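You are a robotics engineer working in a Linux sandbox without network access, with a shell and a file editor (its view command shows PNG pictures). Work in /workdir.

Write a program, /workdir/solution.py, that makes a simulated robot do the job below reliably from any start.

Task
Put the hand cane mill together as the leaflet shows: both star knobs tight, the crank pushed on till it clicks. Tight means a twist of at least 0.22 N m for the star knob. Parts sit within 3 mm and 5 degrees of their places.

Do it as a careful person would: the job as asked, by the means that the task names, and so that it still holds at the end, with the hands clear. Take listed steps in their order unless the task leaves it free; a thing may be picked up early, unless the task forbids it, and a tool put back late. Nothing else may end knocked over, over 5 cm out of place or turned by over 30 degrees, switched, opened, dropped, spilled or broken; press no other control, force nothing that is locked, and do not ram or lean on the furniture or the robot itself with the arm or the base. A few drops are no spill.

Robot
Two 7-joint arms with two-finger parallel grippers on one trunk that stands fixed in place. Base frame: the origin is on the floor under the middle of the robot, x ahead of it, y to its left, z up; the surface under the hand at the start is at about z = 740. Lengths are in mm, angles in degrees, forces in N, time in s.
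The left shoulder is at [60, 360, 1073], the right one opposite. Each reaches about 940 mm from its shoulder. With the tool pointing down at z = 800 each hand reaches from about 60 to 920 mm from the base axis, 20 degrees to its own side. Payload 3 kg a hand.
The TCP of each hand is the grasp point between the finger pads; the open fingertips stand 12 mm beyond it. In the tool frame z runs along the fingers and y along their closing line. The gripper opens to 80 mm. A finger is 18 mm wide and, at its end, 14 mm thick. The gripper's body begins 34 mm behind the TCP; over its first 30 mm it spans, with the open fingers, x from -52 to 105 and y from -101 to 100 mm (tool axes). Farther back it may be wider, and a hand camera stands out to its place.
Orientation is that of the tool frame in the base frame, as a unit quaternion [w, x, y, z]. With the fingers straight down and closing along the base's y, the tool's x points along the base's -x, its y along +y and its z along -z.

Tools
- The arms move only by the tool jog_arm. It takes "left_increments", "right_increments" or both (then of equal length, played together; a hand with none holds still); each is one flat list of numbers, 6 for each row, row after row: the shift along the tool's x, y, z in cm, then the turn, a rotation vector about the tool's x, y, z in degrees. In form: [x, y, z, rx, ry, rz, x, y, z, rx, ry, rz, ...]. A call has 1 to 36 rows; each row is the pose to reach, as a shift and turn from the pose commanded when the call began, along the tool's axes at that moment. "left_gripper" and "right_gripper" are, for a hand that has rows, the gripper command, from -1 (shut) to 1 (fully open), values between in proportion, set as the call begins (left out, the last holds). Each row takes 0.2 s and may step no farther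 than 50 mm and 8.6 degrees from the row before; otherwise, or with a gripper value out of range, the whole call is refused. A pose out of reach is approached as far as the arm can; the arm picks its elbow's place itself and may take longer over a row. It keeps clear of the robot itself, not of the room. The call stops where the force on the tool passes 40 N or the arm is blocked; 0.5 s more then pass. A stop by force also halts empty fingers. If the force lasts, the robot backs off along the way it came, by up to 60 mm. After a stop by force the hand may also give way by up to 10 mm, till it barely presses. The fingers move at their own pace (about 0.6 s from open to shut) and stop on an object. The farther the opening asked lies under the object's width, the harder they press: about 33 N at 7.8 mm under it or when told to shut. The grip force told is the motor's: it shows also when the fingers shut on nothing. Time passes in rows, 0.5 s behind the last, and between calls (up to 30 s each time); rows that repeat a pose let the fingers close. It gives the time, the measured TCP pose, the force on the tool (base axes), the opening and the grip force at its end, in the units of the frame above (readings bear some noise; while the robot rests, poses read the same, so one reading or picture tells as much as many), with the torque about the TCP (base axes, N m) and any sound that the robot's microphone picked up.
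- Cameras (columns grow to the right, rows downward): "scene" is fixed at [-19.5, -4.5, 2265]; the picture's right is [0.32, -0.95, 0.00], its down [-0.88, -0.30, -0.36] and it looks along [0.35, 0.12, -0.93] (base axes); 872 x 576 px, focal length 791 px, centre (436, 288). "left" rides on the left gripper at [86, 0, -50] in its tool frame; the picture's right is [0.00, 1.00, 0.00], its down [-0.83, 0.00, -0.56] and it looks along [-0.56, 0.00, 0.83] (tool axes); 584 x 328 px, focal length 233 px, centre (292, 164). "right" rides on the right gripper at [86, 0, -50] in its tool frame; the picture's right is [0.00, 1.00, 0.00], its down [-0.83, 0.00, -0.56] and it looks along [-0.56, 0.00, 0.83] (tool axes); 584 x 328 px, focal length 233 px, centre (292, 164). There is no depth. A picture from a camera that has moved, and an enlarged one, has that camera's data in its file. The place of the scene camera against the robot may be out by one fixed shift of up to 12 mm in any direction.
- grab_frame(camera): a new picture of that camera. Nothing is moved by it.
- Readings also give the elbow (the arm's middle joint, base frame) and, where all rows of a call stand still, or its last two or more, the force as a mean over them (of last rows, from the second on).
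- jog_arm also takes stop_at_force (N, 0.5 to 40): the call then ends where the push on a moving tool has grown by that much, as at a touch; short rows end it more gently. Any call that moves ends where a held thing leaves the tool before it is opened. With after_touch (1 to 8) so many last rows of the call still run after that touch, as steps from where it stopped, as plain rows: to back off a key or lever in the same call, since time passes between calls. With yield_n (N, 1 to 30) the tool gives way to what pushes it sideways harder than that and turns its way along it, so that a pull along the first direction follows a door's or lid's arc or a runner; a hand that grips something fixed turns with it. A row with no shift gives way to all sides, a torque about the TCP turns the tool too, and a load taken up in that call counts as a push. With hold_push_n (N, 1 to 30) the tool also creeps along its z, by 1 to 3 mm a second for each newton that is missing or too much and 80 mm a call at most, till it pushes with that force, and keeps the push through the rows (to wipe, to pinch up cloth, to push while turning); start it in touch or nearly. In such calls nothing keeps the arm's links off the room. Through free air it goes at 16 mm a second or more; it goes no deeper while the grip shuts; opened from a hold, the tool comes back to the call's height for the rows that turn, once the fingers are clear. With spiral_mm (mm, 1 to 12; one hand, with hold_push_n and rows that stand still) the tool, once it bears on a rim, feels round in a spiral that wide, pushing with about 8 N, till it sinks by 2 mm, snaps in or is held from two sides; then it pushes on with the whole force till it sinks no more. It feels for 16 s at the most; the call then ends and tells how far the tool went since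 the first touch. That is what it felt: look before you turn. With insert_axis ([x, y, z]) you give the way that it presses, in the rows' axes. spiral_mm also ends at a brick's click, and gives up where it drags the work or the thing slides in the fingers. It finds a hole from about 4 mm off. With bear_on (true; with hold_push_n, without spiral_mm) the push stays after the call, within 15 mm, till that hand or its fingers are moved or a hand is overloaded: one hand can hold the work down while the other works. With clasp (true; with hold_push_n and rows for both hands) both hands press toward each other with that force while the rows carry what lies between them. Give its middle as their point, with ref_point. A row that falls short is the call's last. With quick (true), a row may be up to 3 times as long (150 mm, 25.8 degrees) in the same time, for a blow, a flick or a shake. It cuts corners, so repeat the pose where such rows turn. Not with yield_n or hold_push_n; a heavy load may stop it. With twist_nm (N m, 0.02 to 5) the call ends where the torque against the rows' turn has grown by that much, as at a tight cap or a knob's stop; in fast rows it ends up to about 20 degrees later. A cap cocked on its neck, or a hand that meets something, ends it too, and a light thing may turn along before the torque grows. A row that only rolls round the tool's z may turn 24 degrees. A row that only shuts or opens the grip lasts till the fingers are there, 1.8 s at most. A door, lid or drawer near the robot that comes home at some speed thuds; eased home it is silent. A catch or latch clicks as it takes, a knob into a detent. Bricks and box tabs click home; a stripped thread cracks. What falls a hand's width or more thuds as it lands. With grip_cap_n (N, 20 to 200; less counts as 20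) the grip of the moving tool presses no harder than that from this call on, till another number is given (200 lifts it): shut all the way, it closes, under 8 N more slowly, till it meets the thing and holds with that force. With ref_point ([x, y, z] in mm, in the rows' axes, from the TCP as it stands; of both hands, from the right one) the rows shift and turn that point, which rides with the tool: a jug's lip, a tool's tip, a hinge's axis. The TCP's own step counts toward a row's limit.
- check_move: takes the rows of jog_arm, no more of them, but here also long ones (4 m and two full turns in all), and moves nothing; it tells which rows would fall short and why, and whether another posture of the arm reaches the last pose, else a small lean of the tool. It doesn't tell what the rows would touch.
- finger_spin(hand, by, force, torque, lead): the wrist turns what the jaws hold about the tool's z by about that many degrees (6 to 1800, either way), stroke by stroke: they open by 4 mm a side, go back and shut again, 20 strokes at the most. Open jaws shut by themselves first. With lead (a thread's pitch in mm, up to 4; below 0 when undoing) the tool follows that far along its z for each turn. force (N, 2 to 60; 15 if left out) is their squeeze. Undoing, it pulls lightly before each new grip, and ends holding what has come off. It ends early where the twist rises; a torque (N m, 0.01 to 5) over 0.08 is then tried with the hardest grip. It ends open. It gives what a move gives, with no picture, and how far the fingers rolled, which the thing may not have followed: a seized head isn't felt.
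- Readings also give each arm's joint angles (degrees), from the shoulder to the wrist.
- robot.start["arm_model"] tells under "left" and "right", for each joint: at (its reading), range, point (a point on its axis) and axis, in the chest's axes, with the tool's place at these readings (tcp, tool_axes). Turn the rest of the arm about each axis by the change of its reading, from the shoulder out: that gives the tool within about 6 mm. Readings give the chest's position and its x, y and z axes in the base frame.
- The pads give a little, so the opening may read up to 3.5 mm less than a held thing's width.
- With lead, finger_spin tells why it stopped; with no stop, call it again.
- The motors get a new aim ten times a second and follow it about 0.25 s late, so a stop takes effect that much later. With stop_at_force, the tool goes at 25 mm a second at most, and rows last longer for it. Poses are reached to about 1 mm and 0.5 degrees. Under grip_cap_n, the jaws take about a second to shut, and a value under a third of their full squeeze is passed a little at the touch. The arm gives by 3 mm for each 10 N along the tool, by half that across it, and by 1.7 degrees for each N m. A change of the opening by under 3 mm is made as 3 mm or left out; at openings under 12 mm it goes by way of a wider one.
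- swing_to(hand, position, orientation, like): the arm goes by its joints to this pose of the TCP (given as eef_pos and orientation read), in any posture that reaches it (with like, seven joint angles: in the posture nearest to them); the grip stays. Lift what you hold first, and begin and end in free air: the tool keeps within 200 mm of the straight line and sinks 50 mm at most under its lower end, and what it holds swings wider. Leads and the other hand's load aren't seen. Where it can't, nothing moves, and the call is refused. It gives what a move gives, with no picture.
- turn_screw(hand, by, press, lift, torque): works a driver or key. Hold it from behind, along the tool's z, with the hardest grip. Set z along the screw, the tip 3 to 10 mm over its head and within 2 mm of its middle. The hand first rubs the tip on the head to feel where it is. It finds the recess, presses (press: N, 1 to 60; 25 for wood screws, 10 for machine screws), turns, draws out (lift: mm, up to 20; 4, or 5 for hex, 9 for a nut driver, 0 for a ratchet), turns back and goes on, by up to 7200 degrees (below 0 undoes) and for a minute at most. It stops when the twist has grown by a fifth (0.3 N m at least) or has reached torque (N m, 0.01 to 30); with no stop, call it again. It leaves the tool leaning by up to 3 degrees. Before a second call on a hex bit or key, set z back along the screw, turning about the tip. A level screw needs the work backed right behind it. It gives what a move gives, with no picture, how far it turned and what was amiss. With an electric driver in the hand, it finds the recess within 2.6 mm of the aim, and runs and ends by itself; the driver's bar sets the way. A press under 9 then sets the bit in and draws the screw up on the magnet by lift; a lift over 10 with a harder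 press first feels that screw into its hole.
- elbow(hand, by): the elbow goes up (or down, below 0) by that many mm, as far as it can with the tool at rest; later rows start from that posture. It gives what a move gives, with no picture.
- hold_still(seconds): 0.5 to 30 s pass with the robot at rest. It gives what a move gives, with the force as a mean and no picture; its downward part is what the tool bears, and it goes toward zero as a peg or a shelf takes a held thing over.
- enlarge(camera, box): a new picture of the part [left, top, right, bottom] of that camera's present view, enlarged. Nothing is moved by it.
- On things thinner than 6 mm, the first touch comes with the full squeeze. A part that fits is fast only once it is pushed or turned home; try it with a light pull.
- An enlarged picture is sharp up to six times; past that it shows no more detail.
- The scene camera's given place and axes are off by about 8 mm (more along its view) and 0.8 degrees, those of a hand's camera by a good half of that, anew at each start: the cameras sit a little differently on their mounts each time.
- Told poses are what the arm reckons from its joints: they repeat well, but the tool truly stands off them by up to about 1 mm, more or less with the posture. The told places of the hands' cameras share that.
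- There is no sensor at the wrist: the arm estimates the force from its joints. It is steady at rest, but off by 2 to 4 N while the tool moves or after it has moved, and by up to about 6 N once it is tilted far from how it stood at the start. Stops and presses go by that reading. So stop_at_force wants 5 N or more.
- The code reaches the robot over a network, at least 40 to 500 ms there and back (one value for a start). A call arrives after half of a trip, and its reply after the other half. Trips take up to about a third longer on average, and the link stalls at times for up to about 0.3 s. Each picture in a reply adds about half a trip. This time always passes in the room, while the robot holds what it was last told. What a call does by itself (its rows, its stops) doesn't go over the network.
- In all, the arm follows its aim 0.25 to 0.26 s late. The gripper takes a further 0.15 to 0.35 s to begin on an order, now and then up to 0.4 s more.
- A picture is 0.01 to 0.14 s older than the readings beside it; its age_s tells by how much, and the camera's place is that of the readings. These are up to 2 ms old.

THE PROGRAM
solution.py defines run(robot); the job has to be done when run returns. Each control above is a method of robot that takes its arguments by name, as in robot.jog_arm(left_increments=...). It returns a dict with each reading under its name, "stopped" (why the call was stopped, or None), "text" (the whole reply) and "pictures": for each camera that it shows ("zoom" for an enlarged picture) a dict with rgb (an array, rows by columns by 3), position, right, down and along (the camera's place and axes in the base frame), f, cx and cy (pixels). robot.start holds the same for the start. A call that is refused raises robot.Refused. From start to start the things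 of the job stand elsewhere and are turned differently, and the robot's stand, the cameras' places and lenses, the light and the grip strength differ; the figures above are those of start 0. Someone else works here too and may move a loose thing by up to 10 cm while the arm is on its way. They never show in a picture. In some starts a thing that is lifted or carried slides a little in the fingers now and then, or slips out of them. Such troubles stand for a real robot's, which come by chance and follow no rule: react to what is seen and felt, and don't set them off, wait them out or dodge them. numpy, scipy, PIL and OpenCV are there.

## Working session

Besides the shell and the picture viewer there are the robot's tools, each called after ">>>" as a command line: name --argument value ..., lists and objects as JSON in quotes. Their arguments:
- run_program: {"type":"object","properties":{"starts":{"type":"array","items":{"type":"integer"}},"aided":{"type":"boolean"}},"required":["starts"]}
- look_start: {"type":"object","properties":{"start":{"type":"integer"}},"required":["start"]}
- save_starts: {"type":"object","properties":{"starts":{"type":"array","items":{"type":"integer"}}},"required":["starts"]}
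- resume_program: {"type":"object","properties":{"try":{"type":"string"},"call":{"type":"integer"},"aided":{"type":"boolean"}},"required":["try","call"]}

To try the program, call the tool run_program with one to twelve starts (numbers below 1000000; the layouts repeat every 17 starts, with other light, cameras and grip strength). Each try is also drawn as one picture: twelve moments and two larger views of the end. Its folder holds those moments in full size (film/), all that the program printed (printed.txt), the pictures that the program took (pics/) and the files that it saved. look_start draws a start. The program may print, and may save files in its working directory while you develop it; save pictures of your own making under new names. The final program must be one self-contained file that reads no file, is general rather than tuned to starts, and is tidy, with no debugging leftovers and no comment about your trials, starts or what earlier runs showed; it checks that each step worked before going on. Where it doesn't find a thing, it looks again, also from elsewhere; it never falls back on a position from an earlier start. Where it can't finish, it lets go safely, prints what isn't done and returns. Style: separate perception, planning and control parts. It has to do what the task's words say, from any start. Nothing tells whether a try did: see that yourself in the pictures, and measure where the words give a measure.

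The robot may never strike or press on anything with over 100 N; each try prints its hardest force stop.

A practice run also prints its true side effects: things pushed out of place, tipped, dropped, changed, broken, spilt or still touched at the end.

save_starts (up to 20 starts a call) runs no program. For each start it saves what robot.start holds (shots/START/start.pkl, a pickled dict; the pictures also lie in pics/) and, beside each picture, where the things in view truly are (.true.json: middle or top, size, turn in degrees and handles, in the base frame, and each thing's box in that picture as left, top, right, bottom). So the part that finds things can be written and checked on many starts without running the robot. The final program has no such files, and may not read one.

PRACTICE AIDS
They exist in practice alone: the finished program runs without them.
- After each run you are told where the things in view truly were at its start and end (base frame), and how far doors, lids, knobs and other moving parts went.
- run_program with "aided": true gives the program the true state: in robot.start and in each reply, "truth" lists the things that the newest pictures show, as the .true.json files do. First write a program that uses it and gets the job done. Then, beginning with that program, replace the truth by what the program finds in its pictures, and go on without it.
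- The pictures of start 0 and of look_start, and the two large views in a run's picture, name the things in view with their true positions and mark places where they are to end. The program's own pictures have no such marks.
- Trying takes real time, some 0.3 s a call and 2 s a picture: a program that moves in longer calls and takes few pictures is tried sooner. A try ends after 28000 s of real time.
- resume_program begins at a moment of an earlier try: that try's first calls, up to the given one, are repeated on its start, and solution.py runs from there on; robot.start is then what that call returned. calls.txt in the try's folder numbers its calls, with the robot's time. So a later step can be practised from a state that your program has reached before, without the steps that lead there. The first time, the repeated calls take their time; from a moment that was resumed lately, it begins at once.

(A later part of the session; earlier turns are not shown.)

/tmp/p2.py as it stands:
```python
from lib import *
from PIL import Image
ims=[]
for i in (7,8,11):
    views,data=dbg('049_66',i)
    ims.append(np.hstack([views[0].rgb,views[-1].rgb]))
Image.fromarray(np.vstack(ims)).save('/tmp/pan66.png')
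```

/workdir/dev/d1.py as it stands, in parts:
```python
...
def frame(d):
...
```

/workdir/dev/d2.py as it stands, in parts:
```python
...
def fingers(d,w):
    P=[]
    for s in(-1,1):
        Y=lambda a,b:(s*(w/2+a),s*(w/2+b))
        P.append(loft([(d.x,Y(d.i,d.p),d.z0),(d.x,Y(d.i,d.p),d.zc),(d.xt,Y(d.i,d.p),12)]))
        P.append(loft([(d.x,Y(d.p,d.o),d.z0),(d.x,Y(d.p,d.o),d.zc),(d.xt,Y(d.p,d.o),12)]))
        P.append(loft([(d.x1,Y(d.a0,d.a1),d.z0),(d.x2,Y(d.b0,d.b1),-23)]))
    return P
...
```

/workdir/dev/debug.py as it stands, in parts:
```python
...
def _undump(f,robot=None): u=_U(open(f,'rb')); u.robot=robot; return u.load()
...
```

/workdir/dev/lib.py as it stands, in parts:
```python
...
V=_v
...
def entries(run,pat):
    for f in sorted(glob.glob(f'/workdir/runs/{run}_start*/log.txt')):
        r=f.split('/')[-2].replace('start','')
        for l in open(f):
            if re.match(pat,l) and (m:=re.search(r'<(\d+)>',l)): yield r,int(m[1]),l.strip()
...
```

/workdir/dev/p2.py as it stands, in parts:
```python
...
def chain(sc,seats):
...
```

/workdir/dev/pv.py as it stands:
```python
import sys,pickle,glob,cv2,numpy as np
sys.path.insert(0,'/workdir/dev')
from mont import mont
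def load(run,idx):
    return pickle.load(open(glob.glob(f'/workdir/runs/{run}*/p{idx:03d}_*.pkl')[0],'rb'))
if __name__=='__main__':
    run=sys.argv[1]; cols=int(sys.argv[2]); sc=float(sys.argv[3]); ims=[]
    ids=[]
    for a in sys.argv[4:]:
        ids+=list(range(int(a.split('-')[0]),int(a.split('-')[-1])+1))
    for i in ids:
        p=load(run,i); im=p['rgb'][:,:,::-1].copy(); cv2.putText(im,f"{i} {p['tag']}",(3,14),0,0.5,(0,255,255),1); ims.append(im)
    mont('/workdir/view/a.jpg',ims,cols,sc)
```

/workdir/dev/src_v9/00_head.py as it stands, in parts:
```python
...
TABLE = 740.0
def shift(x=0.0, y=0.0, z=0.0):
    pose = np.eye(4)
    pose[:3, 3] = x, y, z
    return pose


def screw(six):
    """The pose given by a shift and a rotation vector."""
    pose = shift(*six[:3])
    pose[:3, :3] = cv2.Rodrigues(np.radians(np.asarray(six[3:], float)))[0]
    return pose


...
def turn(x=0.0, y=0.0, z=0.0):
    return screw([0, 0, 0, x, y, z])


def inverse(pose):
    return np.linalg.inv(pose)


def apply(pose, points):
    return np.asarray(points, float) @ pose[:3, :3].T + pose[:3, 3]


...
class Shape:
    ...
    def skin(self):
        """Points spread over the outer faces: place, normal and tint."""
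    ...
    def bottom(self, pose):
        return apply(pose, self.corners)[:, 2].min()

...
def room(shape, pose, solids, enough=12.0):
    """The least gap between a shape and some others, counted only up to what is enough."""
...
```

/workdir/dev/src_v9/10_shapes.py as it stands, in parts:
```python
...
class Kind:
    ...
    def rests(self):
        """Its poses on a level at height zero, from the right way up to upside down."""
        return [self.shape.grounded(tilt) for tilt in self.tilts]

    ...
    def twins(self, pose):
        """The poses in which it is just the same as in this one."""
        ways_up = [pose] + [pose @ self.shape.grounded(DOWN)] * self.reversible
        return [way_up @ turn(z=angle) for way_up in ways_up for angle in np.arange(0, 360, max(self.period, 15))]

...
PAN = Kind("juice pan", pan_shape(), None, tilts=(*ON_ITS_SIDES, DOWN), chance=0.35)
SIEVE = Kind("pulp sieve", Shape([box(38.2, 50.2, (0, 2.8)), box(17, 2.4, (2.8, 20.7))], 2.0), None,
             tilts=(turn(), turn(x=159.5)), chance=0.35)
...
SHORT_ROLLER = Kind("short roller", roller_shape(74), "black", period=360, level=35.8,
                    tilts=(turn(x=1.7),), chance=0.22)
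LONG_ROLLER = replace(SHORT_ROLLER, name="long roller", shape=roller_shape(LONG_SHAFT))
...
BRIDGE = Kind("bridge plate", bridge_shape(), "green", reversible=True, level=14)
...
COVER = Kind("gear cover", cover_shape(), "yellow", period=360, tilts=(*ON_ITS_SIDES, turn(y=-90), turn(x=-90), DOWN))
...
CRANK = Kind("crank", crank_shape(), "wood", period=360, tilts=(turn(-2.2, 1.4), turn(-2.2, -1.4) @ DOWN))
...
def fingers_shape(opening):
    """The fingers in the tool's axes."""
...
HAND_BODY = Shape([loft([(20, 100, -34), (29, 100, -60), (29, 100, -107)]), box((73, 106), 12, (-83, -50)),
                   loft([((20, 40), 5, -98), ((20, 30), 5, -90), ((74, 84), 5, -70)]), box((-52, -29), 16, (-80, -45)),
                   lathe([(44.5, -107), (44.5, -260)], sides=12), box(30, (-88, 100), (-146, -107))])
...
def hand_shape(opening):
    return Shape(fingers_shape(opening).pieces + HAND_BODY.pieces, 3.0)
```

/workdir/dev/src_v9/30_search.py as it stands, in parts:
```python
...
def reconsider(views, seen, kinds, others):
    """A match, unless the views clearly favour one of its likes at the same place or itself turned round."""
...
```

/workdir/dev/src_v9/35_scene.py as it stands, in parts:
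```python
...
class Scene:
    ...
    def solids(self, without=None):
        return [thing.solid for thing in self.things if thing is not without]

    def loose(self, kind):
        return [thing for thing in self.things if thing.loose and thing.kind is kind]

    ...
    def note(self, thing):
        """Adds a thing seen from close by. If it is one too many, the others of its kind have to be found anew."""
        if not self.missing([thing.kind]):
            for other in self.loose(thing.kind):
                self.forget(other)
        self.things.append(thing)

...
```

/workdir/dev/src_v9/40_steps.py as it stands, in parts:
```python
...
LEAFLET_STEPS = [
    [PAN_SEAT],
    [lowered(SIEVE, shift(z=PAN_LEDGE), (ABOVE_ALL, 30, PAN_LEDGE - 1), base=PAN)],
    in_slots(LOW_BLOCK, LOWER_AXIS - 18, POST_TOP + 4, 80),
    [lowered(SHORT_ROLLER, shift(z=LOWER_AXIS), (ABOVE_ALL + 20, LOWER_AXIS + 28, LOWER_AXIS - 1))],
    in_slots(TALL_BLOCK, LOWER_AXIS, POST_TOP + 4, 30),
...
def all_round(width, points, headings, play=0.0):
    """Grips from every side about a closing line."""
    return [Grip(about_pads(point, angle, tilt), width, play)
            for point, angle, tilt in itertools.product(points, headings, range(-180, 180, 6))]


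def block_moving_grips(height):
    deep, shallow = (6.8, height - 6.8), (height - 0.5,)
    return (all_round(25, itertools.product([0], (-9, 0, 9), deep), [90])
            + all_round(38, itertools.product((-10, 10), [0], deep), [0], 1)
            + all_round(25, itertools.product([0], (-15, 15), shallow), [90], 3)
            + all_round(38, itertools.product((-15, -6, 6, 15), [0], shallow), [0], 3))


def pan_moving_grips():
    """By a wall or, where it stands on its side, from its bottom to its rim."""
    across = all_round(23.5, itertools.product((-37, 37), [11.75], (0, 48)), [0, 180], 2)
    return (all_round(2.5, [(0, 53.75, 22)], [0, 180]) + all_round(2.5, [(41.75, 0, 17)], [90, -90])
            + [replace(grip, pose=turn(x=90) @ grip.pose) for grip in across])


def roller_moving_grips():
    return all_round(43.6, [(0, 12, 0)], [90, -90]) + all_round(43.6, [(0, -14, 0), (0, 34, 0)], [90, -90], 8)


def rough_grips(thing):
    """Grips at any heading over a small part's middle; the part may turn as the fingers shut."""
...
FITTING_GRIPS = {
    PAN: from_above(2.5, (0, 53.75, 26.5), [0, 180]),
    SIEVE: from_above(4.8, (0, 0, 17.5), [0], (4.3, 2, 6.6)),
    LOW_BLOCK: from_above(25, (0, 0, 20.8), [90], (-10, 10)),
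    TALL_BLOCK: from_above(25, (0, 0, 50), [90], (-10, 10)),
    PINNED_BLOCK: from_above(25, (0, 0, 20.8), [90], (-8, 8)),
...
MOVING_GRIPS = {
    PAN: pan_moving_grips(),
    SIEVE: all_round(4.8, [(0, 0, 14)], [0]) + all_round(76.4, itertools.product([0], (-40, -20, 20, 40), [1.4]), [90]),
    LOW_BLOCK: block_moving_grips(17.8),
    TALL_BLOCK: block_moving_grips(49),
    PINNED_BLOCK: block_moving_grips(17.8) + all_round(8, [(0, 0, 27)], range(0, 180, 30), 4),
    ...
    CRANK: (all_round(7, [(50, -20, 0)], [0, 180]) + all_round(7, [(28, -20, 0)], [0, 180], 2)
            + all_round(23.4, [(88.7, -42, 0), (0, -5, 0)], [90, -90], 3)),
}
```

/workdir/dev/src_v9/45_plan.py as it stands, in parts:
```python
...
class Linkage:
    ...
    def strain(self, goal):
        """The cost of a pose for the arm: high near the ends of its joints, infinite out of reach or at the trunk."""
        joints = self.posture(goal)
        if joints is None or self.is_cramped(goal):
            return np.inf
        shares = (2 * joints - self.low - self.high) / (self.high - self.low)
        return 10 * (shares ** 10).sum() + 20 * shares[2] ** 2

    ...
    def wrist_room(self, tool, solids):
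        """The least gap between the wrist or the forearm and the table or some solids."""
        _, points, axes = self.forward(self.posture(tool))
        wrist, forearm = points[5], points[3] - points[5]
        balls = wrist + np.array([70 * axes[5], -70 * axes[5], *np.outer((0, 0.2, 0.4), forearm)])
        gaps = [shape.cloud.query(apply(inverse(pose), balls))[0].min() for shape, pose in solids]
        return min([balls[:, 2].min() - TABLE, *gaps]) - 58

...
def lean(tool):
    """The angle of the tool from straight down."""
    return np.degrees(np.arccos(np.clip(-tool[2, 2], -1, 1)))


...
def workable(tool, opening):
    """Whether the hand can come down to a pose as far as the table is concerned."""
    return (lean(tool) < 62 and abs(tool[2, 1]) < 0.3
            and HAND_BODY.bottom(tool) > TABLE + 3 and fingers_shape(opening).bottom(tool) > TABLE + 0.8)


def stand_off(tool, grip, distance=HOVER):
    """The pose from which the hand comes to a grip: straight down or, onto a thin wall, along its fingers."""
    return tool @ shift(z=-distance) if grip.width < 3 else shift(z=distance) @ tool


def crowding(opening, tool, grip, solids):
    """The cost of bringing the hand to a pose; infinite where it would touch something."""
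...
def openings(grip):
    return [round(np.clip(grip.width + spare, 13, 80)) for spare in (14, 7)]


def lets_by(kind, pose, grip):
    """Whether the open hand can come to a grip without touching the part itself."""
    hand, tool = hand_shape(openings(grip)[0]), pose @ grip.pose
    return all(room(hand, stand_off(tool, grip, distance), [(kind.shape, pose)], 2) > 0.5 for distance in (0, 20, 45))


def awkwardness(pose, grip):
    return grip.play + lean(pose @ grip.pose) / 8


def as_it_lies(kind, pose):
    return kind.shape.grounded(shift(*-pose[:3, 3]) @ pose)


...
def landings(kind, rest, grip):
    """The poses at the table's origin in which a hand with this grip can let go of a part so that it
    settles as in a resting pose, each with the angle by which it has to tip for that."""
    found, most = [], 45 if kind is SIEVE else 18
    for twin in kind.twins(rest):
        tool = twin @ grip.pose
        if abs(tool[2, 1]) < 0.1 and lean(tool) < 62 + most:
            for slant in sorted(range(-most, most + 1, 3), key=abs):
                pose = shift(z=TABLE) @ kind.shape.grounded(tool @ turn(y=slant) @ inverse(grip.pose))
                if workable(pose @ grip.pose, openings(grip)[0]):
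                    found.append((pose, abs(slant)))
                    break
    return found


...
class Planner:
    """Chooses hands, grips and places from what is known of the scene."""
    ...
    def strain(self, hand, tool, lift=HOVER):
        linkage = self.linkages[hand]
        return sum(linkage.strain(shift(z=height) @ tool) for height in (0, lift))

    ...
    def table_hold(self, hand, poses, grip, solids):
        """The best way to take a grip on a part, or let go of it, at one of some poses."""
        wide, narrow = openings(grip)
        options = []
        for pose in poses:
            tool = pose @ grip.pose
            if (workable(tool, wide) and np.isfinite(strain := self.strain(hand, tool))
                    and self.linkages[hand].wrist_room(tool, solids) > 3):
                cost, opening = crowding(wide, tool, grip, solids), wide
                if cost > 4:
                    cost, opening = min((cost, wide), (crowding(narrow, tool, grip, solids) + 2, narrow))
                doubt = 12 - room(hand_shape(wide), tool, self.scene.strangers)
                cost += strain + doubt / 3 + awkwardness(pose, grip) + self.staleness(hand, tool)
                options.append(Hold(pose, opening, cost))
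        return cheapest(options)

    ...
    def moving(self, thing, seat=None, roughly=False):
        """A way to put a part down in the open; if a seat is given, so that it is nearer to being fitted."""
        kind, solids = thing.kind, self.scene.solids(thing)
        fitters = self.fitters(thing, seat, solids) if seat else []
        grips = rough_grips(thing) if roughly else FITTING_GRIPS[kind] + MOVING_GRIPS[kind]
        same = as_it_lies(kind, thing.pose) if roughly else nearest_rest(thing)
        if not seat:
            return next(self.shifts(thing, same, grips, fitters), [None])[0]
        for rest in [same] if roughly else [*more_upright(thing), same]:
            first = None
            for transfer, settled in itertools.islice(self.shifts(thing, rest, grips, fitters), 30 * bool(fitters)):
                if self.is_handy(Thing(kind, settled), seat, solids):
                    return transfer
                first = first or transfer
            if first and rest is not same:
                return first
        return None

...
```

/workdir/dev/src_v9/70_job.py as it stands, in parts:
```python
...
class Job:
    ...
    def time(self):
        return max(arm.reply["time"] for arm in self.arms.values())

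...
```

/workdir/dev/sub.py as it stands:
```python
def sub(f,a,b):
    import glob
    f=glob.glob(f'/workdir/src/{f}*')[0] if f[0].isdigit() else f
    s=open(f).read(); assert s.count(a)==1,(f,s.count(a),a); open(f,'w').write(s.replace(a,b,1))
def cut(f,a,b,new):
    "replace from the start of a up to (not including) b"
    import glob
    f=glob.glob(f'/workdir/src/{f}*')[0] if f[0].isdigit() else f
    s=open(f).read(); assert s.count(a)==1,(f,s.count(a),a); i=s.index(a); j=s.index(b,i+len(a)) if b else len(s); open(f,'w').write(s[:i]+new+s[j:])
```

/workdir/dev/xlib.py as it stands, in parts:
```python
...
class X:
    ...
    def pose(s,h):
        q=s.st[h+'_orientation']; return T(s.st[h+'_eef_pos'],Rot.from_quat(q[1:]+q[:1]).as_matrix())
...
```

View /workdir/view/a.jpg

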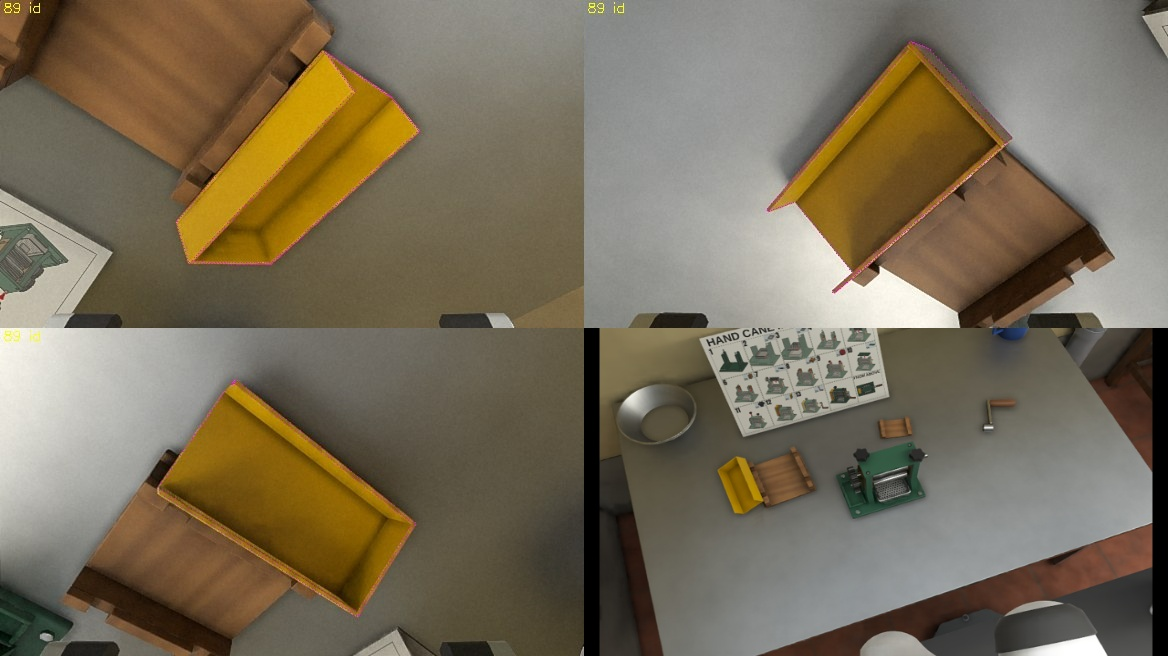

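```bash
cd /workdir && sed -n 1,148p src/45_plan.py; grep -n "def room" -A16 src/*.py | cut -d- -f3-
```

```text
WRIST = shift(z=-207)


class Linkage:
    """The joints of one arm."""

    def __init__(self, start, hand):
        model = start["arm_model"][hand]
        chest = pose_from_axes(start["chest position"], start["chest axes"])
        self.zero = np.array(model["at"])
        self.low, self.high = np.transpose(model["range"])
        self.least, self.most = self.low + (6, 6, 6, 27, 6, 6, 6), self.high - 6
        self.points = apply(chest, model["point"])
        self.axes = unit(np.array(model["axis"]) @ chest[:3, :3].T)
        self.tool = chest @ pose_from_axes(model["tcp"], model["tool_axes"])
        self.shoulder = self.points[0]
        self.side = np.sign(self.shoulder[1])

    def forward(self, joints):
        """The tool's pose, and a point on each joint's axis and its direction."""
        pose, points, axes = np.eye(4), [], []
        for point, axis, angle in zip(self.points, self.axes, joints - self.zero):
            points.append(apply(pose, point))
            axes.append(pose[:3, :3] @ axis)
            joint = turn(*axis * angle)
            joint[:3, 3] = point - apply(joint, point)
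            pose = pose @ joint
        return pose @ self.tool, np.array(points), np.array(axes)

    def bearing(self, pose):
        """Direction and distance of a pose from the shoulder, seen from above."""
        x, y, _ = pose[:3, 3] - self.shoulder
        return np.degrees(np.arctan2(y, x)), np.hypot(x, y)

    def stretch(self, tool):
        return np.linalg.norm((tool @ WRIST)[:3, 3] - self.shoulder)

    def is_cramped(self, tool):
        """Whether the hand is too near its own shoulder, or it or the wrist too near the other one."""
        mirrored = np.diag([1, -1, 1, 1]) @ tool
        return self.bearing(tool)[1] < 220 or min(self.bearing(mirrored)[1], self.bearing(mirrored @ WRIST)[1]) < 270

    def strain(self, goal):
        """The cost of a pose for the arm: high near the ends of its joints, infinite out of reach or at the trunk."""
        joints = self.posture(goal)
        if joints is None or self.is_cramped(goal):
            return np.inf
        shares = (2 * joints - self.low - self.high) / (self.high - self.low)
        return 10 * (shares ** 10).sum() + 20 * shares[2] ** 2

    def posture(self, goal):
        """Joint angles, with the elbow up, that bring the tool to a pose; None if there are none."""
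        if self.stretch(goal) > 810:
            return None
        joints = np.array([self.bearing(goal)[0] * self.axes[0, 2], 15, 0, 110, 0, 55, 0])
        roll = heading(inverse(self.forward(joints)[0]) @ goal) * np.sign(self.axes[6] @ self.tool[:3, 2])
        middle = (self.low[6] + self.high[6]) / 2
        joints[6] = (roll - middle + 180) % 360 - 180 + middle
        freedom = np.array([1, 1, 0.3, 1, 1, 1, 1])
        for _ in range(25):
            joints = np.clip(joints, self.least, self.most)
            tool, points, axes = self.forward(joints)
            rotation = cv2.Rodrigues(goal[:3, :3] @ tool[:3, :3].T)[0].ravel()
            error = np.r_[(goal[:3, 3] - tool[:3, 3]) / 300, rotation]
            if np.linalg.norm(error) < 0.005:
                return joints
            jacobian = np.vstack([np.cross(axes, tool[:3, 3] - points).T / 300, axes.T]) * freedom
            step = freedom * (jacobian.T @ np.linalg.solve(jacobian @ jacobian.T + 1e-3 * np.eye(6), error))
            joints = joints + np.degrees(step / max(1, abs(step).max() / 0.5))
        return None

    def solid(self, joints):
        """A generous shape of the arm."""
        points = self.forward(joints)[1][[0, 3, 5, 6]]
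        links = zip([self.shoulder - (0, 0, 330), *points], points)
        return Shape([Piece(np.vstack([a + 115 * BALL, b + 115 * BALL])) for a, b in links]), np.eye(4)

    def wrist_room(self, tool, solids):
        """The least gap between the wrist or the forearm and the table or some solids."""
        _, points, axes = self.forward(self.posture(tool))
        wrist, forearm = points[5], points[3] - points[5]
        balls = wrist + np.array([70 * axes[5], -70 * axes[5], *np.outer((0, 0.2, 0.4), forearm)])
        gaps = [shape.cloud.query(apply(inverse(pose), balls))[0].min() for shape, pose in solids]
        return min([balls[:, 2].min() - TABLE, *gaps]) - 58

    def within_reach(self, pose):
        """A pose, drawn towards the shoulder as far as the stretched arm needs."""
        inward = unit((self.shoulder - pose[:3, 3]) * (1, 1, 0))
        drawn = (shift(*inward * length) @ pose for length in range(0, 200, 5))
        return next((near for near in drawn
                     if self.stretch(near) < 740 or self.posture(shift(*-5 * inward) @ near) is not None), pose)

    def aloft(self, pose):
        """A pose with the tool straight down, high over a given one and near enough to swing freely."""
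        angle, distance = self.bearing(pose)
        angle = self.side * max(self.side * angle, -55)
        place = apply(shift(*self.shoulder[:2]) @ turn(z=angle), (np.clip(distance, 330, 560), 0, TABLE + 340))
        poses = {spin: shift(*place) @ turn(z=heading(pose @ turn(z=90)) - 90 + spin) @ DOWN for spin in (0, -40, 40)}
        return poses[min(poses, key=lambda spin: self.strain(poses[spin]) + abs(spin) / 20)]

    def way_across(self, joints, start, goal):
        """Poses from start to goal on an arc about the shoulder, turning the way that the wrist can."""
        final = self.posture(goal)
        if final is None:
            raise Setback("the place is out of the arm's reach")

        def closing(pose):
            return heading(pose @ turn(z=90))

        postures = np.linspace(joints, final, 9)
        headings = np.unwrap([closing(self.forward(posture)[0]) for posture in postures], period=360)
        spin = closing(goal) - closing(start)
        spin += 360 * np.round((headings[-1] - headings[0] - spin) / 360)
        first, last = (np.array([*self.bearing(pose), pose[2, 3]]) for pose in (start, goal))
        count = int(max(apart(start, goal)[0] / 36, abs(spin) / 7.5)) + 1
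        way = []
        for share in np.linspace(0, 1, count + 1):
            angle, distance, height = first + share * (last - first)
            pose = turn(z=spin * share) @ blend(start, turn(z=-spin) @ goal, share)
            pose[:3, 3] = apply(shift(*self.shoulder[:2]) @ turn(z=angle), (distance, 0, height))
            way.append(pose)
        return way


def at_height(pose, height):
    return shift(z=height - pose[2, 3]) @ pose


def lean(tool):
    """The angle of the tool from straight down."""
    return np.degrees(np.arccos(np.clip(-tool[2, 2], -1, 1)))


def route(linkage, joints, start, goal, carried, solids):
    """A way up, across and gently down on which the carried shapes, given in the tool's axes, pass over everything."""
    def clear(pose):
        return all(room(shape, pose @ within, solids, 20) >= 20 for shape, within in carried)

    across = linkage.way_across(joints, start, goal)
    lowest = max(min(start[2, 3], goal[2, 3]), TABLE + 60 + 4 * max(lean(start), lean(goal)))
    for height in lowest + np.arange(0, 450, 20):
        way = [linkage.within_reach(at_height(pose, max(height, pose[2, 3]))) for pose in across]
        if all(clear(pose) for pose in way):
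            shares = np.linspace(0, 1, int(apart(way[-1], goal)[0] / 14) + 2)
            return [way[0], *way, *(blend(way[-1], goal, share) for share in shares)]
    raise Setback("there is no free way")
src/00_head.py:223:def room(shape, pose, solids, enough=12.0):
    """The least gap between a shape and some others, counted only up to what is enough."""
    least = enough
    for other, place in solids:
        relative = inverse(pose) @ place
        if shape.clearance(apply(relative, [other.middle]))[0] < other.radius + least:
            least = shape.least_clearance(apply(relative, other.wires), least)
            least = other.least_clearance(apply(inverse(relative), shape.wires), least)
    return least
```

```bash
cd /workdir && cat > dev/p5.py <<'EOF'
# p5.py make SEED N -> fallen poses ; p5.py test FILE.. [kinds]
from p2 import *
from lib import _undump
import glob
def settle(th,so,rng):
    sh=th.kind.shape; com=sh.skin[0].mean(0); p=th.pose
    near=[s for s in so if room(sh,shift(z=TABLE+20-apply(p,com)[2])@p,[s],60)<60]
    def ok(q): return sh.bottom(q)>=TABLE and room(sh,q,near,1)>0.2
    for st in (8,2,.5):
        while ok(shift(z=-st)@p): p=shift(z=-st)@p
    fails=0
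    while fails<60:
        c=apply(p,com); a=rng.normal(0,2.5,3)*[1,1,.2]; dz=abs(rng.normal(0,.8))+.1
        q=shift(*c+np.r_[rng.normal(0,.6*dz,2),-dz])@screw([0,0,0,*a])@shift(*-c)@p
        if ok(q): p=q; fails=0
        else: fails+=1
    return p
if sys.argv[1]=='make':
    rng=np.random.default_rng(int(sys.argv[2])); out=[]
    for i in (0,1,3,5,8,10,11):
        fs=sorted(glob.glob(f'runs/057*/state{i:02d}_*.pkl')); kind=LEAFLET_STEPS[i][0].kind; n=0; tries=0
        while n<int(sys.argv[3]):
            f=fs[rng.integers(len(fs))]; sc=_undump(f).scene
            if not sc.loose(kind): continue
            th=sc.loose(kind)[0]; u=rng.uniform(0,1); c=th.middle*u+(1-u)*apply(LEAFLET_STEPS[i][0].entries(sc)[0],kind.shape.middle)
            r=kind.rests[rng.integers(len(kind.rests)) if rng.random()<(.9 if kind is COVER else .3) else 0]
            th.pose=shift(*c[:2]+rng.normal(0,45,2),TABLE+220)@turn(z=rng.uniform(0,360))@shift(*-apply(r,kind.shape.middle)[:2])@r
            p=settle(th,sc.solids(th),rng); th.pose=p; tries+=1
            up=max(t[2,:3]@r[2,:3] for t in kind.twins(p) for r in kind.rests)
            if up<0.995 and kind.shape.bottom(p)<TABLE+17: out.append((f,i,p,np.degrees(np.arccos(up)))); n+=1
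        print(kind.name,n,tries,flush=True)
    pickle.dump(out,open(f'dev/fallen{sys.argv[2]}.pkl','wb'))
else:
    for k,(f,i,p,ang) in enumerate(pickle.load(open(sys.argv[2],'rb'))):
        if sys.argv[3:] and str(i) not in sys.argv[3:]: continue
        sc=_undump(f).scene; seat=LEAFLET_STEPS[i][0]; th=sc.loose(seat.kind)[0]; th.pose=p; t=time.time(); m=apply(inverse(sc.frame.pose),th.middle)
        print(k,seat.kind.name.replace(' ','_'),V(m,0),'a%.0f'%ang,' '.join(chain(sc,[seat])),'%.0fs'%(time.time()-t),flush=True)
EOF
(timeout 560 dev/py dev/p5.py make 1 12 & timeout 560 dev/py dev/p5.py make 2 12; wait)
```

```text
(no output)
```

```bash
cd /workdir && python3 - <<'EOF'
s=open('dev/p5.py').read()
s=s.replace("            p=settle(th,sc.solids(th),rng); th.pose=p; tries+=1\n","            tries+=1\n            if room(kind.shape,shift(z=-220)@th.pose,sc.solids(th),1)>0: continue\n            t0=time.time(); p=settle(th,sc.solids(th),rng); th.pose=p\n            if len(sys.argv)>4: print(kind.name,'%.1fs'%(time.time()-t0),V(p[2],2),kind.shape.bottom(p)-TABLE,flush=True)\n")
s=s.replace("    while fails<60:\n","    for _ in range(1500):\n        if fails>50: break\n")
open('dev/p5.py','w').write(s)
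EOF
timeout 60 dev/py dev/p5.py make 1 2 v
```

```text
(no output)
```

```bash
cd /workdir && ps aux | grep python | head; timeout -s INT 20 dev/py dev/p5.py make 1 2 v 2>&1 | tail -12; cat dev/py
```

```text
agent     6676  0.0  0.0   4320  2660 ?        S    00:06   0:00 grep python
Traceback (most recent call last):
  File "/workdir/dev/p5.py", line 25, in <module>
    if not sc.loose(kind): continue
           ~~~~~~~~^^^^^^
  File "/workdir/src/35_scene.py", line 112, in loose
    def loose(self, kind):
    
KeyboardInterrupt
#!/bin/bash
cd /workdir; OMP_NUM_THREADS=1 OPENBLAS_NUM_THREADS=1 PYTHONPATH=/workdir/dev:$PYTHONPATH exec python3 "$@"
```

```bash
cd /workdir && python3 - <<'EOF'
s=open('dev/p5.py').read()
s=s.replace("def settle(","""def load(f):
    sc=_undump(f).scene
    for t in sc.things:
        if t.kind.name==PAN.name: t.kind=PAN
    return sc
def settle(""").replace("sc=_undump(f).scene\n            if","sc=load(f)\n            if").replace("sc=_undump(f).scene; seat","sc=load(f); seat")
open('dev/p5.py','w').write(s)
EOF
(timeout 560 dev/py dev/p5.py make 1 12 & timeout 560 dev/py dev/p5.py make 2 12; wait)
```

```text
juice pan 12 21
juice pan 12 24
pulp sieve 12 22
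pulp sieve 12 31
short roller 12 18
short roller 12 23
long roller 12 15
bridge plate 12 18
long roller 12 28
gear cover 12 29
bridge plate 12 20
gear cover 12 33
crank 12 140
crank 12 205
```

```bash
cd /workdir; (dev/py dev/p5.py test dev/fallen1.pkl > /tmp/f1.txt 2>&1 & dev/py dev/p5.py test dev/fallen2.pkl > /tmp/f2.txt 2>&1; wait); cat /tmp/f[12].txt | awk '{n[$2]++} /FAIL|LOOP/{f[$2]++} END{for(k in n) print k,f[k]+0"/"n[k]}'; grep -h "FAIL\|LOOP" /tmp/f[12].txt | cut -c1-110
```

```text
pulp_sieve 6/24
juice_pan 2/24
bridge_plate 13/24
crank 6/24
gear_cover 9/24
long_roller 13/24
short_roller 12/24
5 juice_pan [-68 115 21] a10 [pin:r4 w25 t0>0] FAIL 1s
11 juice_pan [-141 37 19] a7 FAIL 11s
14 pulp_sieve [11 162 32] a34 [sho:l2 w44 t0>2] FAIL 2s
18 pulp_sieve [-4 32 63] a79 [rub:r3 w22 t6>6] FAIL 6s
19 pulp_sieve [20 105 51] a46 [bri:l3 w58 t0>0] FAIL 1s
20 pulp_sieve [115 351 56] a49 [lon:l2 w44 t0>2] [sho:l3 w44 t0>2] FAIL 1s
25 short_roller [-14 7 62] a25 [rub:r4 w22 t6>6] FAIL 8s
26 short_roller [-21 -2 59] a36 FAIL 0s
27 short_roller [18 11 60] a43 [tal:l2 w25 t0>0] [bri:l4 w58 t0>0] FAIL 1s
30 short_roller [-12 -8 63] a28 [pin:r5 w38 t6>6] FAIL 7s
34 short_roller [59 175 62] a32 [lon:l3 w44 t0>2] FAIL 1s
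35 short_roller [-1 193 35] a47 FAIL 1s
36 long_roller [41 13 92] a68 [bri:l3 w58 t0>0] [sta:r7 w32 t24>24] FAIL 3s
37 long_roller [62 148 70] a43 FAIL 1s
38 long_roller [2 125 36] a113 FAIL 0s
39 long_roller [-67 -76 33] a44 [pin:r3 w38 t0>0] [rub:l6 w22 t12>12] FAIL 6s
41 long_roller [-43 118 40] a31 [pin:r5 w38 t6>6] FAIL 2s
44 long_roller [-54 21 77] a63 FAIL 0s
45 long_roller [180 195 45] a32 FAIL 1s
47 long_roller [78 116 30] a71 [bri:l3 w58 t0>0] FAIL 1s
48 bridge_plate [49 23 50] a55 FAIL 0s
52 bridge_plate [37 -86 28] a57 [sta:r5 w32 t6>6] FAIL 2s
53 bridge_plate [76 -30 53] a82 FAIL 2s
55 bridge_plate [79 -34 23] a38 [sta:r5 w32 t6>6] FAIL 2s
56 bridge_plate [43 -13 62] a51 FAIL 1s
59 bridge_plate [-71 3 70] a72 FAIL 1s
60 gear_cover [160 305 41] a19 FAIL 0s
63 gear_cover [104 218 42] a44 FAIL 0s
66 gear_cover [47 235 35] a36 FAIL 0s
67 gear_cover [136 215 36] a28 FAIL 0s
75 crank [51 -106 17] a60 FAIL 1s
79 crank [60 -78 70] a67 FAIL 1s
13 pulp_sieve [-9 27 76] a78 FAIL 1s
21 pulp_sieve [-28 -28 66] a76 [pin:r4 w38 t6>6] [low:r10 w38 t12>12] FAIL 7s
24 short_roller [-4 125 65] a42 FAIL 1s
25 short_roller [-6 -168 25] a47 [tal:l3 w38 t0>0] [cra:r2 w7 t3>3] FAIL 2s
26 short_roller [-24 -12 59] a59 [pin:r8 w8 t6>6] FAIL 5s
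27 short_roller [96 32 40] a19 [bri:l11 w58 t12>12] FAIL 2s
30 short_roller [52 75 48] a49 [lon:l2 w44 t0>2] [bri:l9 w58 t36>36] FAIL 1s
33 short_roller [119 220 64] a43 FAIL 2s
37 long_roller [-37 -10 96] a49 [pin:r3 w25 t0>0] FAIL 4s
40 long_roller [-57 64 48] a16 FAIL 2s
41 long_roller [-31 124 88] a57 FAIL 1s
43 long_roller [-79 24 62] a68 FAIL 1s
46 long_roller [4 129 34] a81 FAIL 0s
48 bridge_plate [46 -41 82] a82 [sta:r4 w32 t12>12] FAIL 4s
51 bridge_plate [37 -123 33] a66 [sta:r2 w32 t0>0] FAIL 1s
52 bridge_plate [-49 -42 50] a54 [sta:r3 w32 t6>6] FAIL 2s
56 bridge_plate [81 30 47] a39 FAIL 1s
57 bridge_plate [-51 -20 52] a56 FAIL 1s
58 bridge_plate [54 -27 47] a56 FAIL 1s
59 bridge_plate [76 3 46] a55 FAIL 1s
60 gear_cover [200 200 38] a44 FAIL 0s
62 gear_cover [-78 54 39] a28 FAIL 0s
66 gear_cover [110 133 33] a33 FAIL 0s
69 gear_cover [65 99 25] a14 FAIL 0s
71 gear_cover [136 287 37] a28 FAIL 0s
72 crank [48 -41 28] a87 FAIL 1s
78 crank [54 -106 41] a86 FAIL 2s
80 crank [158 -87 21] a11 FAIL 1s
81 crank [33 -73 60] a55 FAIL 0s
```

```bash
cd /workdir && sed -n 1,208p src/30_search.py | awk '/^def |^class /{p=($0 ~ /lying|levelled|upright|tipped|def search|tumbl|settle|pose_of|recogn/)} p' ; grep -n "^def \|^class \|    def " src/30_search.py src/35_scene.py src/20_view.py | cut -d: -f3- | tr '\n' ';'; echo; awk '/    def identify/{p=1} /    def confirm|    def leads|    def inspect/{if(p&&n++>=0)p=0} p' src/35_scene.py
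```

```text
def search(views, kind, guess, radius, span=360, others=(), free=False):
    """The best match for a thing within a radius of a guess and a span of turns about the vertical.
    Unless it is free, it keeps the height and the tilt of the guess."""
    spot, span = apply(guess, kind.patch[0]), min(span, kind.span(guess))
    step = max(kind.shape.radius / 18, 1.5 / views[-1].scale(spot), 1.5)
    farthest = np.linalg.norm((apply(guess, kind.shape.corners) - spot)[:, :2], axis=1).max()
    count = int(np.radians(span) * farthest / step / 3)
    poses = [shift(*spot) @ turn(z=k * span / (2 * count + 1)) @ shift(*-spot) @ guess
             for k in range(-count, count + 1)]
    slack, reach = ([8, 8, 8, 15, 15, 15], 4 * step) if free else (standing_slack(3 * step, min(span, 10)), 2 * step)
    fitted = [fit(views, kind.shape, pose, slack, reach, others, shift(*apply(pose, kind.shape.middle)))
              for pose in sweep(views[-1], kind, poses, radius, step, others)]
    return best(rated(views, kind, pose, others) for pose in fitted)


def recognise(views, kind, spot, lies, others):
    """Matches for a thing that lies over the table in each of some ways, where the last view shows a spot."""
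    for lie in lies:
        middle = apply(lie, kind.patch[0])
        guess = shift(*views[-1].on_level(views[-1].project(spot), TABLE + middle[2]) - middle) @ lie
        yield search(views, kind, guess, 6 + 0.4 * kind.patch[1], others=others)


def recognise_askew(views, kind, spot, others):
    """Matches for a thing at a spot that may lie on or against something, from views of several sides."""
    for tilt in (*kind.rests, *map(tipped, BALL)):
        guess = shift(*spot - apply(tilt, kind.patch[0])) @ tilt
        yield search(views, kind, guess, 6 + 0.3 * kind.patch[1], others=others, free=True)


def survey(camera, overview, wanted, known, table, tumbled=False):
    """Finds things of the wanted kinds, which may look alike, each at a spot of its own."""
    others = [thing.solid for thing in known]
    kinds = list(dict.fromkeys(wanted))
    first, rows = kinds[0], []
    height, spacing = apply(first.lies[0], first.patch[0])[2], max(first.patch[1], 22)
    for spot in blobs([overview], first, others, table, [height], len(wanted) + 10):
        view = camera.close_up(overview, spot, 2 * max(kind.shape.radius for kind in kinds))
        found = {kind: best(recognise([view], kind, spot, kind.lies if tumbled else kind.lies[:1], others))
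                 for kind in kinds}
        row = [replace(found[kind]) for kind in wanted]
        rivals = [other for other in rows if np.linalg.norm(best(row).spot - best(other).spot) < spacing]
        if best(row).convinces and all(best(row).evidence > best(other).evidence for other in rivals):
            rows = [other for other in rows if other not in rivals] + [row]
        if first.tint and sum(best(row).score > 1.3 * first.chance for row in rows) >= len(wanted):
            break
    if not rows:
        return []
    pairs = linear_sum_assignment([[np.log1p(thing.evidence) for thing in row] for row in rows], maximize=True)
    return [rows[i][j] for i, j in zip(*pairs) if rows[i][j].convinces]
def grown(mask, pixels):;def tint_score(view, kind, pose, others=()):;def rated(views, kind, pose, others=()):;def bare_table(view, frame):;def table_top(view, frame, bare):;def strangers(view, table, bare, known):;def hints(view, kind, others):;def blobs(views, kind, others, table, heights, most):;def sweep(view, kind, poses, radius, step, others=(), most=3):;    def cells(points):;def displacement(shape, first, second):;def standing_slack(level, angle=10):;def best(things):;def search(views, kind, guess, radius, span=360, others=(), free=False):;def recognise(views, kind, spot, lies, others):;def recognise_askew(views, kind, spot, others):;def faced_right(views, cover, others):;    def own_edges(pose, rival):;def reconsider(views, seen, kinds, others):;def survey(camera, overview, wanted, known, table, tumbled=False):;def calibrate(views, frame):;def squeezed_buffer(opening):;def held_pose(views, thing, tool, opening, others):;class Camera:;    def __init__(self, robot, name):;    def view(self, blockers=()):;    def close_up(self, view, spot, radius):;    def balance(self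, views, frame):;    def align(self, view, frame):;def in_place(pose, places):;def family_of(kind):;class Scene:;    def __init__(self):;    def solids(self, without=None):;    def loose(self, kind):;    def fitted(self, kind):;    def missing(self, family):;    def likes(self, kind):;    def forget(self, thing):;    def note(self, thing):;    def find_frame(self, camera, overview):;    def find_missing(self, camera, overview, tumbled):;    def take_stock(self, camera, overview):;        def is_faint(thing):;    def is_in_view(self, overview, thing):;    def is_gone(self, camera, overview, thing):;    def refresh(self, camera, overview):;    def inspect(self, views, thing):;    def touch_up(self, views, thing):;    def remeasure(self, views, thing):;    def pan_error(self, views):;    def confirm(self, views, thing, poses):;    def leads(self, views, kind, place):;    def identify(self, views, kind, spot, guesses):;        def likeliest(*groups):;def sample(image, pixels):;def ramp(values, low, high):;def edge_strength(steep, askew=0.0):;def thinned(indices, most):;def in_sight(eye, points, shape, pose, others):;def share_in_sight(eye, thing, others):;class View:;    def __init__(self, picture, correction=shift(), clarity=1.0, blockers=(), cast=(0, 0)):;    def eye(self):;    def is_overhead(self):;    def project(self, points):;    def shows(self, pixels, border=3):;    def on_level(self, pixels, height):;    def ground(self):;    def scale(self, points):;    def slopes(self):;    def hues(self):;    def tinted(self, tint):;    def bearings(self):;    def edges(self):;    def silhouette(self, solids, tint=...):;    def hidden(self):;    def unhidden(self, points, shape, pose, others):;    def outline(self, shape, pose, others=(), most=1500):;    def face(self, shape, pose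, tint, others=(), most=40):;class EdgeMatch:;    def __init__(self, view, shape, pose, reach, others=()):;    def _find_peaks(self, pixels, normals, span):;    def levers(self, pose):;    def vote(self, moved, spread):;    def agreement(self):;def settle(matches, levers, offset, slack, reach):;def narrowing(reach):;def fit(views, shape, guess, slack, reach, others=(), axes=None):;
    def identify(self, views, kind, spot, guesses):
        """Works out how a missing thing of a kind, or its like, lies at a spot. Tells whether one is there."""
        others, kinds = self.solids(), self.likes(kind)

        def likeliest(*groups):
            above = [thing for thing in itertools.chain(*groups) if thing.kind.shape.bottom(thing.pose) > TABLE - 4]
            return best([Thing(kind, shift(*spot)), *above])

        seen = likeliest(*(recognise(views, like, spot, like.lies, others) for like in kinds))
        askew = likeliest([search(views, seen.kind, seen.pose, 0, 0, others, free=True)],
                          (search(views, kind, guess, 5, 60, others, free=True) for guess in guesses))
        if max(seen.score, askew.score) < 1.4 * kind.chance:
            askew = likeliest([askew], recognise_askew(views, kind, spot, others))
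        if askew.score > seen.score + 0.07 and not (seen.convinces and in_place(askew.pose, kind.twins(seen.pose))):
            seen = askew
        seen = reconsider(views, seen, kinds, others)
        if seen.convinces:
            self.note(seen)
        else:
            self.mirages.append(Thing(kind, guesses[0]))
        return seen.convinces
```

```bash
cd /workdir && cat > dev/t.py <<'EOF'
from sub import *
sub('40','''def block_moving_grips(height):''','''def rolled(width, points, rolls, play=0.0):
    """Grips from every side about closing lines that are turned from a part's x axis about its y axis."""
    return [replace(grip, pose=shift(*point) @ turn(y=roll) @ grip.pose)
            for point in points for roll in rolls for grip in all_round(width, [(0, 0, 0)], [90, -90], play)]


def block_moving_grips(height):''')
cut('40','''    across = all_round(23.5,''','''

def roller_moving_grips''','''    return (all_round(2.5, [(0, 53.75, 22)], [0, 180]) + all_round(2.5, [(41.75, 0, 17)], [90, -90])
            + rolled(23.5, itertools.product((-37, 37), (0, -48), [11.75]), [90], 2))
''')
sub('40','''            + all_round(23.4, [(88.7, -42, 0), (0, -5, 0)], [90, -90], 3)),
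}
''','''            + all_round(23.4, [(88.7, -42, 0), (0, -5, 0)], [90, -90], 3)),
}

# Yet further grips, by an edge or an end, for a large part that has fallen against something.
ROLLER_ENDS = (rolled(43.6, [(0, -30, 0), (0, 12, 0), (0, 36, 0)], (-30, 0, 30), 4)
               + rolled(51, [(0, 87, 0)], (-30, 0, 30), 8) + rolled(11.6, [(0, -62, 0), (0, 62, 0)], (-30, 0, 30), 8))
RESCUE_GRIPS = {
    PAN: (all_round(2.5, [(-24, 53.75, 18), (24, 53.75, 18)], [0, 180], 3)
          + all_round(2.5, [(41.75, -34, 18), (41.75, 34, 18)], [90, -90], 3)),
    SIEVE: rolled(2.8, [(31, 0, 1.4), (0, 42, 1.4), (-30, 42, 1.4), (30, 42, 1.4)], [90], 2),
    SHORT_ROLLER: ROLLER_ENDS,
    LONG_ROLLER: ROLLER_ENDS,
    BRIDGE: (rolled(10, [(0, 21, 5), (38, 21, 5), (60, 0, 5)], [90], 3)
             + all_round(58, [(62, 0, 5), (45, 0, 5)], [0, 180], 8)),
    COVER: (rolled(2, [(9, y, 142) for y in (-18, 0, 18)], [90], 3) + rolled(2, [(-14.8, 0, 7)], [0], 3)
            + all_round(2, [(6, -35, 8), (6, 35, 8)], [0, 180], 6)),
    CRANK: (rolled(14, [(30, -20, 0), (55, -20, 0)], [90], 2)
            + rolled(23.4, [(88.7, -42, 0), (88.7, -80, 0), (0, -5, 0)], (0, 45, 90, 135), 5)),
}
''')
sub('45','''    return (lean(tool) < 62 and abs(tool[2, 1]) < 0.3
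            and HAND_BODY.bottom(tool) > TABLE + 3 and fingers_shape(opening).bottom(tool) > TABLE + 0.8)
''','''    return lean(tool) < 62 and HAND_BODY.bottom(tool) > TABLE + 3 and fingers_shape(opening).bottom(tool) > TABLE + 0.8
''')
sub('45','''straight down or, onto a thin wall, along its fingers."""
    return tool @ shift(z=-distance) if grip.width < 3 else shift(z=distance) @ tool
''','''straight down or, onto a thin wall or with one
    finger lower than the other, along its fingers."""
    return tool @ shift(z=-distance) if grip.width < 3 or abs(tool[2, 1]) > 0.2 else shift(z=distance) @ tool
''')
sub('45','''    return grip.play + lean(pose @ grip.pose) / 8
''','''    tool = pose @ grip.pose
    return grip.play + lean(tool) / 8 + 8 * abs(tool[2, 1])
''')
sub('45','if abs(tool[2, 1]) < 0.1 and lean(tool) < 62 + most:','if abs(tool[2, 1]) < 0.88 and lean(tool) < 62 + most:')
sub('45','''        grips = rough_grips(thing) if roughly else FITTING_GRIPS[kind] + MOVING_GRIPS[kind]
''','''        grips = FITTING_GRIPS[kind] + MOVING_GRIPS[kind] + (RESCUE_GRIPS.get(kind, []) + rough_grips(thing)) * roughly
''')
sub('35','''        seen = reconsider(views, seen, kinds, others)
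        if seen.convinces:
            self.note(seen)
''','''        seen = reconsider(views, seen, kinds, others)
        if seen.kind in (SHORT_ROLLER, LONG_ROLLER):
            seen.pose = seen.pose @ turn(y=np.degrees(np.arctan2(seen.pose[2, 0], seen.pose[2, 2])))
        if seen.convinces:
            self.note(seen)
''')
EOF
dev/py dev/t.py; grep -n "def pan_moving_grips" -A10 src/40_steps.py
sed -i 's/th.pose=p; t=time.time(); m=/th.pose=p@turn(y=np.degrees(np.arctan2(p[2,0],p[2,2]))*(i in(3,5))); t=time.time(); m=/' dev/p5.py
cat > dev/f.sh <<'EOF'
cd /workdir; (dev/py dev/p5.py test dev/fallen1.pkl $@ > /tmp/f1.txt 2>&1 & dev/py dev/p5.py test dev/fallen2.pkl $@ > /tmp/f2.txt 2>&1; wait); cat /tmp/f[12].txt | awk '{n[$2]++} /FAIL|LOOP/{f[$2]++} END{for(k in n) printf "%s %d/%d; ",k,f[k],n[k]; print ""}'; grep "FAIL\|LOOP\|Error" /tmp/f[12].txt | cut -c6-130
EOF
bash dev/f.sh
```

```text
125:def pan_moving_grips():
126-    """By a wall or, where it stands on its side, from its bottom to its rim."""
127-    return (all_round(2.5, [(0, 53.75, 22)], [0, 180]) + all_round(2.5, [(41.75, 0, 17)], [90, -90])
128-            + rolled(23.5, itertools.product((-37, 37), (0, -48), [11.75]), [90], 2))
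129-
130-
131-def roller_moving_grips():
132-    return all_round(43.6, [(0, 12, 0)], [90, -90]) + all_round(43.6, [(0, -14, 0), (0, 34, 0)], [90, -90], 8)
133-
134-
135-def rough_grips(thing):
pulp_sieve 1/24; juice_pan 2/24; bridge_plate 5/24; crank 4/24; gear_cover 4/24; long_roller 0/24; short_roller 0/24; 
f1.txt:5 juice_pan [-68 115 21] a10 [pin:r4 w25 t0>0] FAIL 2s
f1.txt:11 juice_pan [-141 37 19] a7 FAIL 18s
f1.txt:14 pulp_sieve [11 162 32] a34 [sho:l2 w44 t0>2] FAIL 3s
f1.txt:48 bridge_plate [49 23 50] a55 FAIL 9s
f1.txt:52 bridge_plate [37 -86 28] a57 [sta:r5 w32 t6>6] FAIL 4s
f1.txt:53 bridge_plate [76 -30 53] a82 FAIL 2s
f1.txt:55 bridge_plate [79 -34 23] a38 [sta:r5 w32 t6>6] FAIL 2s
f1.txt:66 gear_cover [47 235 35] a36 FAIL 0s
f1.txt:67 gear_cover [136 215 36] a28 FAIL 2s
f2.txt:51 bridge_plate [37 -123 33] a66 [sta:r2 w32 t0>0] FAIL 3s
f2.txt:66 gear_cover [110 133 33] a33 FAIL 0s
f2.txt:71 gear_cover [136 287 37] a28 FAIL 2s
f2.txt:72 crank [48 -41 28] a87 FAIL 7s
f2.txt:78 crank [54 -106 41] a86 FAIL 4s
f2.txt:80 crank [158 -87 21] a11 FAIL 4s
f2.txt:81 crank [33 -73 60] a55 FAIL 4s
```

```bash
cd /workdir && cat > dev/p6.py <<'EOF'
import sys; A=sys.argv[1:]; sys.argv=['x','test','dev/fallen1.pkl','99']
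from p5 import *
from collections import Counter
ims=[]
for a in A:
    n,k=a.split(':'); f,i,p,ang=pickle.load(open(f'dev/fallen{n}.pkl','rb'))[int(k)]
    sc=load(f); seat=LEAFLET_STEPS[i][0]; th=sc.loose(seat.kind)[0]; th.pose=p; chain(sc,[seat]); kind=th.kind; pl=Planner(sc,L); so=sc.solids(th); c=Counter(); rest=as_it_lies(kind,p)
    for g in FITTING_GRIPS[kind]+MOVING_GRIPS[kind]+RESCUE_GRIPS[kind]:
        for q in kind.twins(p):
            t=q@g.pose; w,nr=openings(g)
            if not workable(t,w): continue
            hs=[h for h in L if np.isfinite(pl.strain(h,t))]
            r='reach' if not hs else 'wrist' if not any(L[h].wrist_room(t,so)>3 for h in hs) else 'touch' if room(hand_shape(nr),t,so,2)<1.5 else 'way' if np.isinf(crowding(nr,t,g,so)) else 'self' if not lets_by(kind,q,g) else 'land' if not landings(kind,rest,g) else 'land2' if not any(lets_by(kind,l,g) for l,_ in landings(kind,rest,g)) else 'ok'
            c[r]+=1
    print(a,kind.name,dict(c))
    im=np.full((300,300,3),255,np.uint8); R=inverse(shift(*th.middle)@turn(z=-60)@turn(x=50))
    for (sh,po),col in [(s,(150,150,150)) for s in so]+[(th.solid,(0,0,255))]:
        for x,y,_ in apply(R@po,sh.wires):
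            if abs(x)<149 and abs(y)<149: im[int(150-y),int(150+x)]=col
    cv2.putText(im,a,(3,12),0,.45,(0,0,0)); ims.append(im)
while len(ims)%4: ims.append(ims[0]*0)
cv2.imwrite('view/a.jpg',np.vstack([np.hstack(ims[k:k+4]) for k in range(0,len(ims),4)]))
EOF
dev/py dev/p6.py 1:5 1:11 1:14 1:48 1:52 1:55 1:66 1:67 2:51 2:66 2:71 2:80
```

```text
1:5 juice pan {'self': 52, 'touch': 125, 'wrist': 9, 'reach': 23}
1:11 juice pan {'touch': 133, 'way': 2, 'self': 57, 'reach': 12, 'wrist': 5}
1:14 pulp sieve {'reach': 15, 'touch': 25}
1:48 bridge plate {'touch': 369, 'reach': 93, 'wrist': 4}
1:52 bridge plate {'wrist': 40, 'touch': 89, 'reach': 15}
1:55 bridge plate {}
1:66 gear cover {'reach': 83, 'self': 93, 'touch': 27, 'wrist': 4}
1:67 gear cover {'wrist': 16, 'touch': 124, 'reach': 82, 'self': 85}
2:51 bridge plate {'reach': 41, 'touch': 161, 'ok': 56, 'self': 6}
2:66 gear cover {'wrist': 42, 'touch': 48, 'self': 91, 'way': 3, 'reach': 32}
2:71 gear cover {'touch': 137, 'reach': 123, 'self': 56, 'wrist': 5}
2:80 crank {'reach': 19, 'touch': 109, 'wrist': 96}
```

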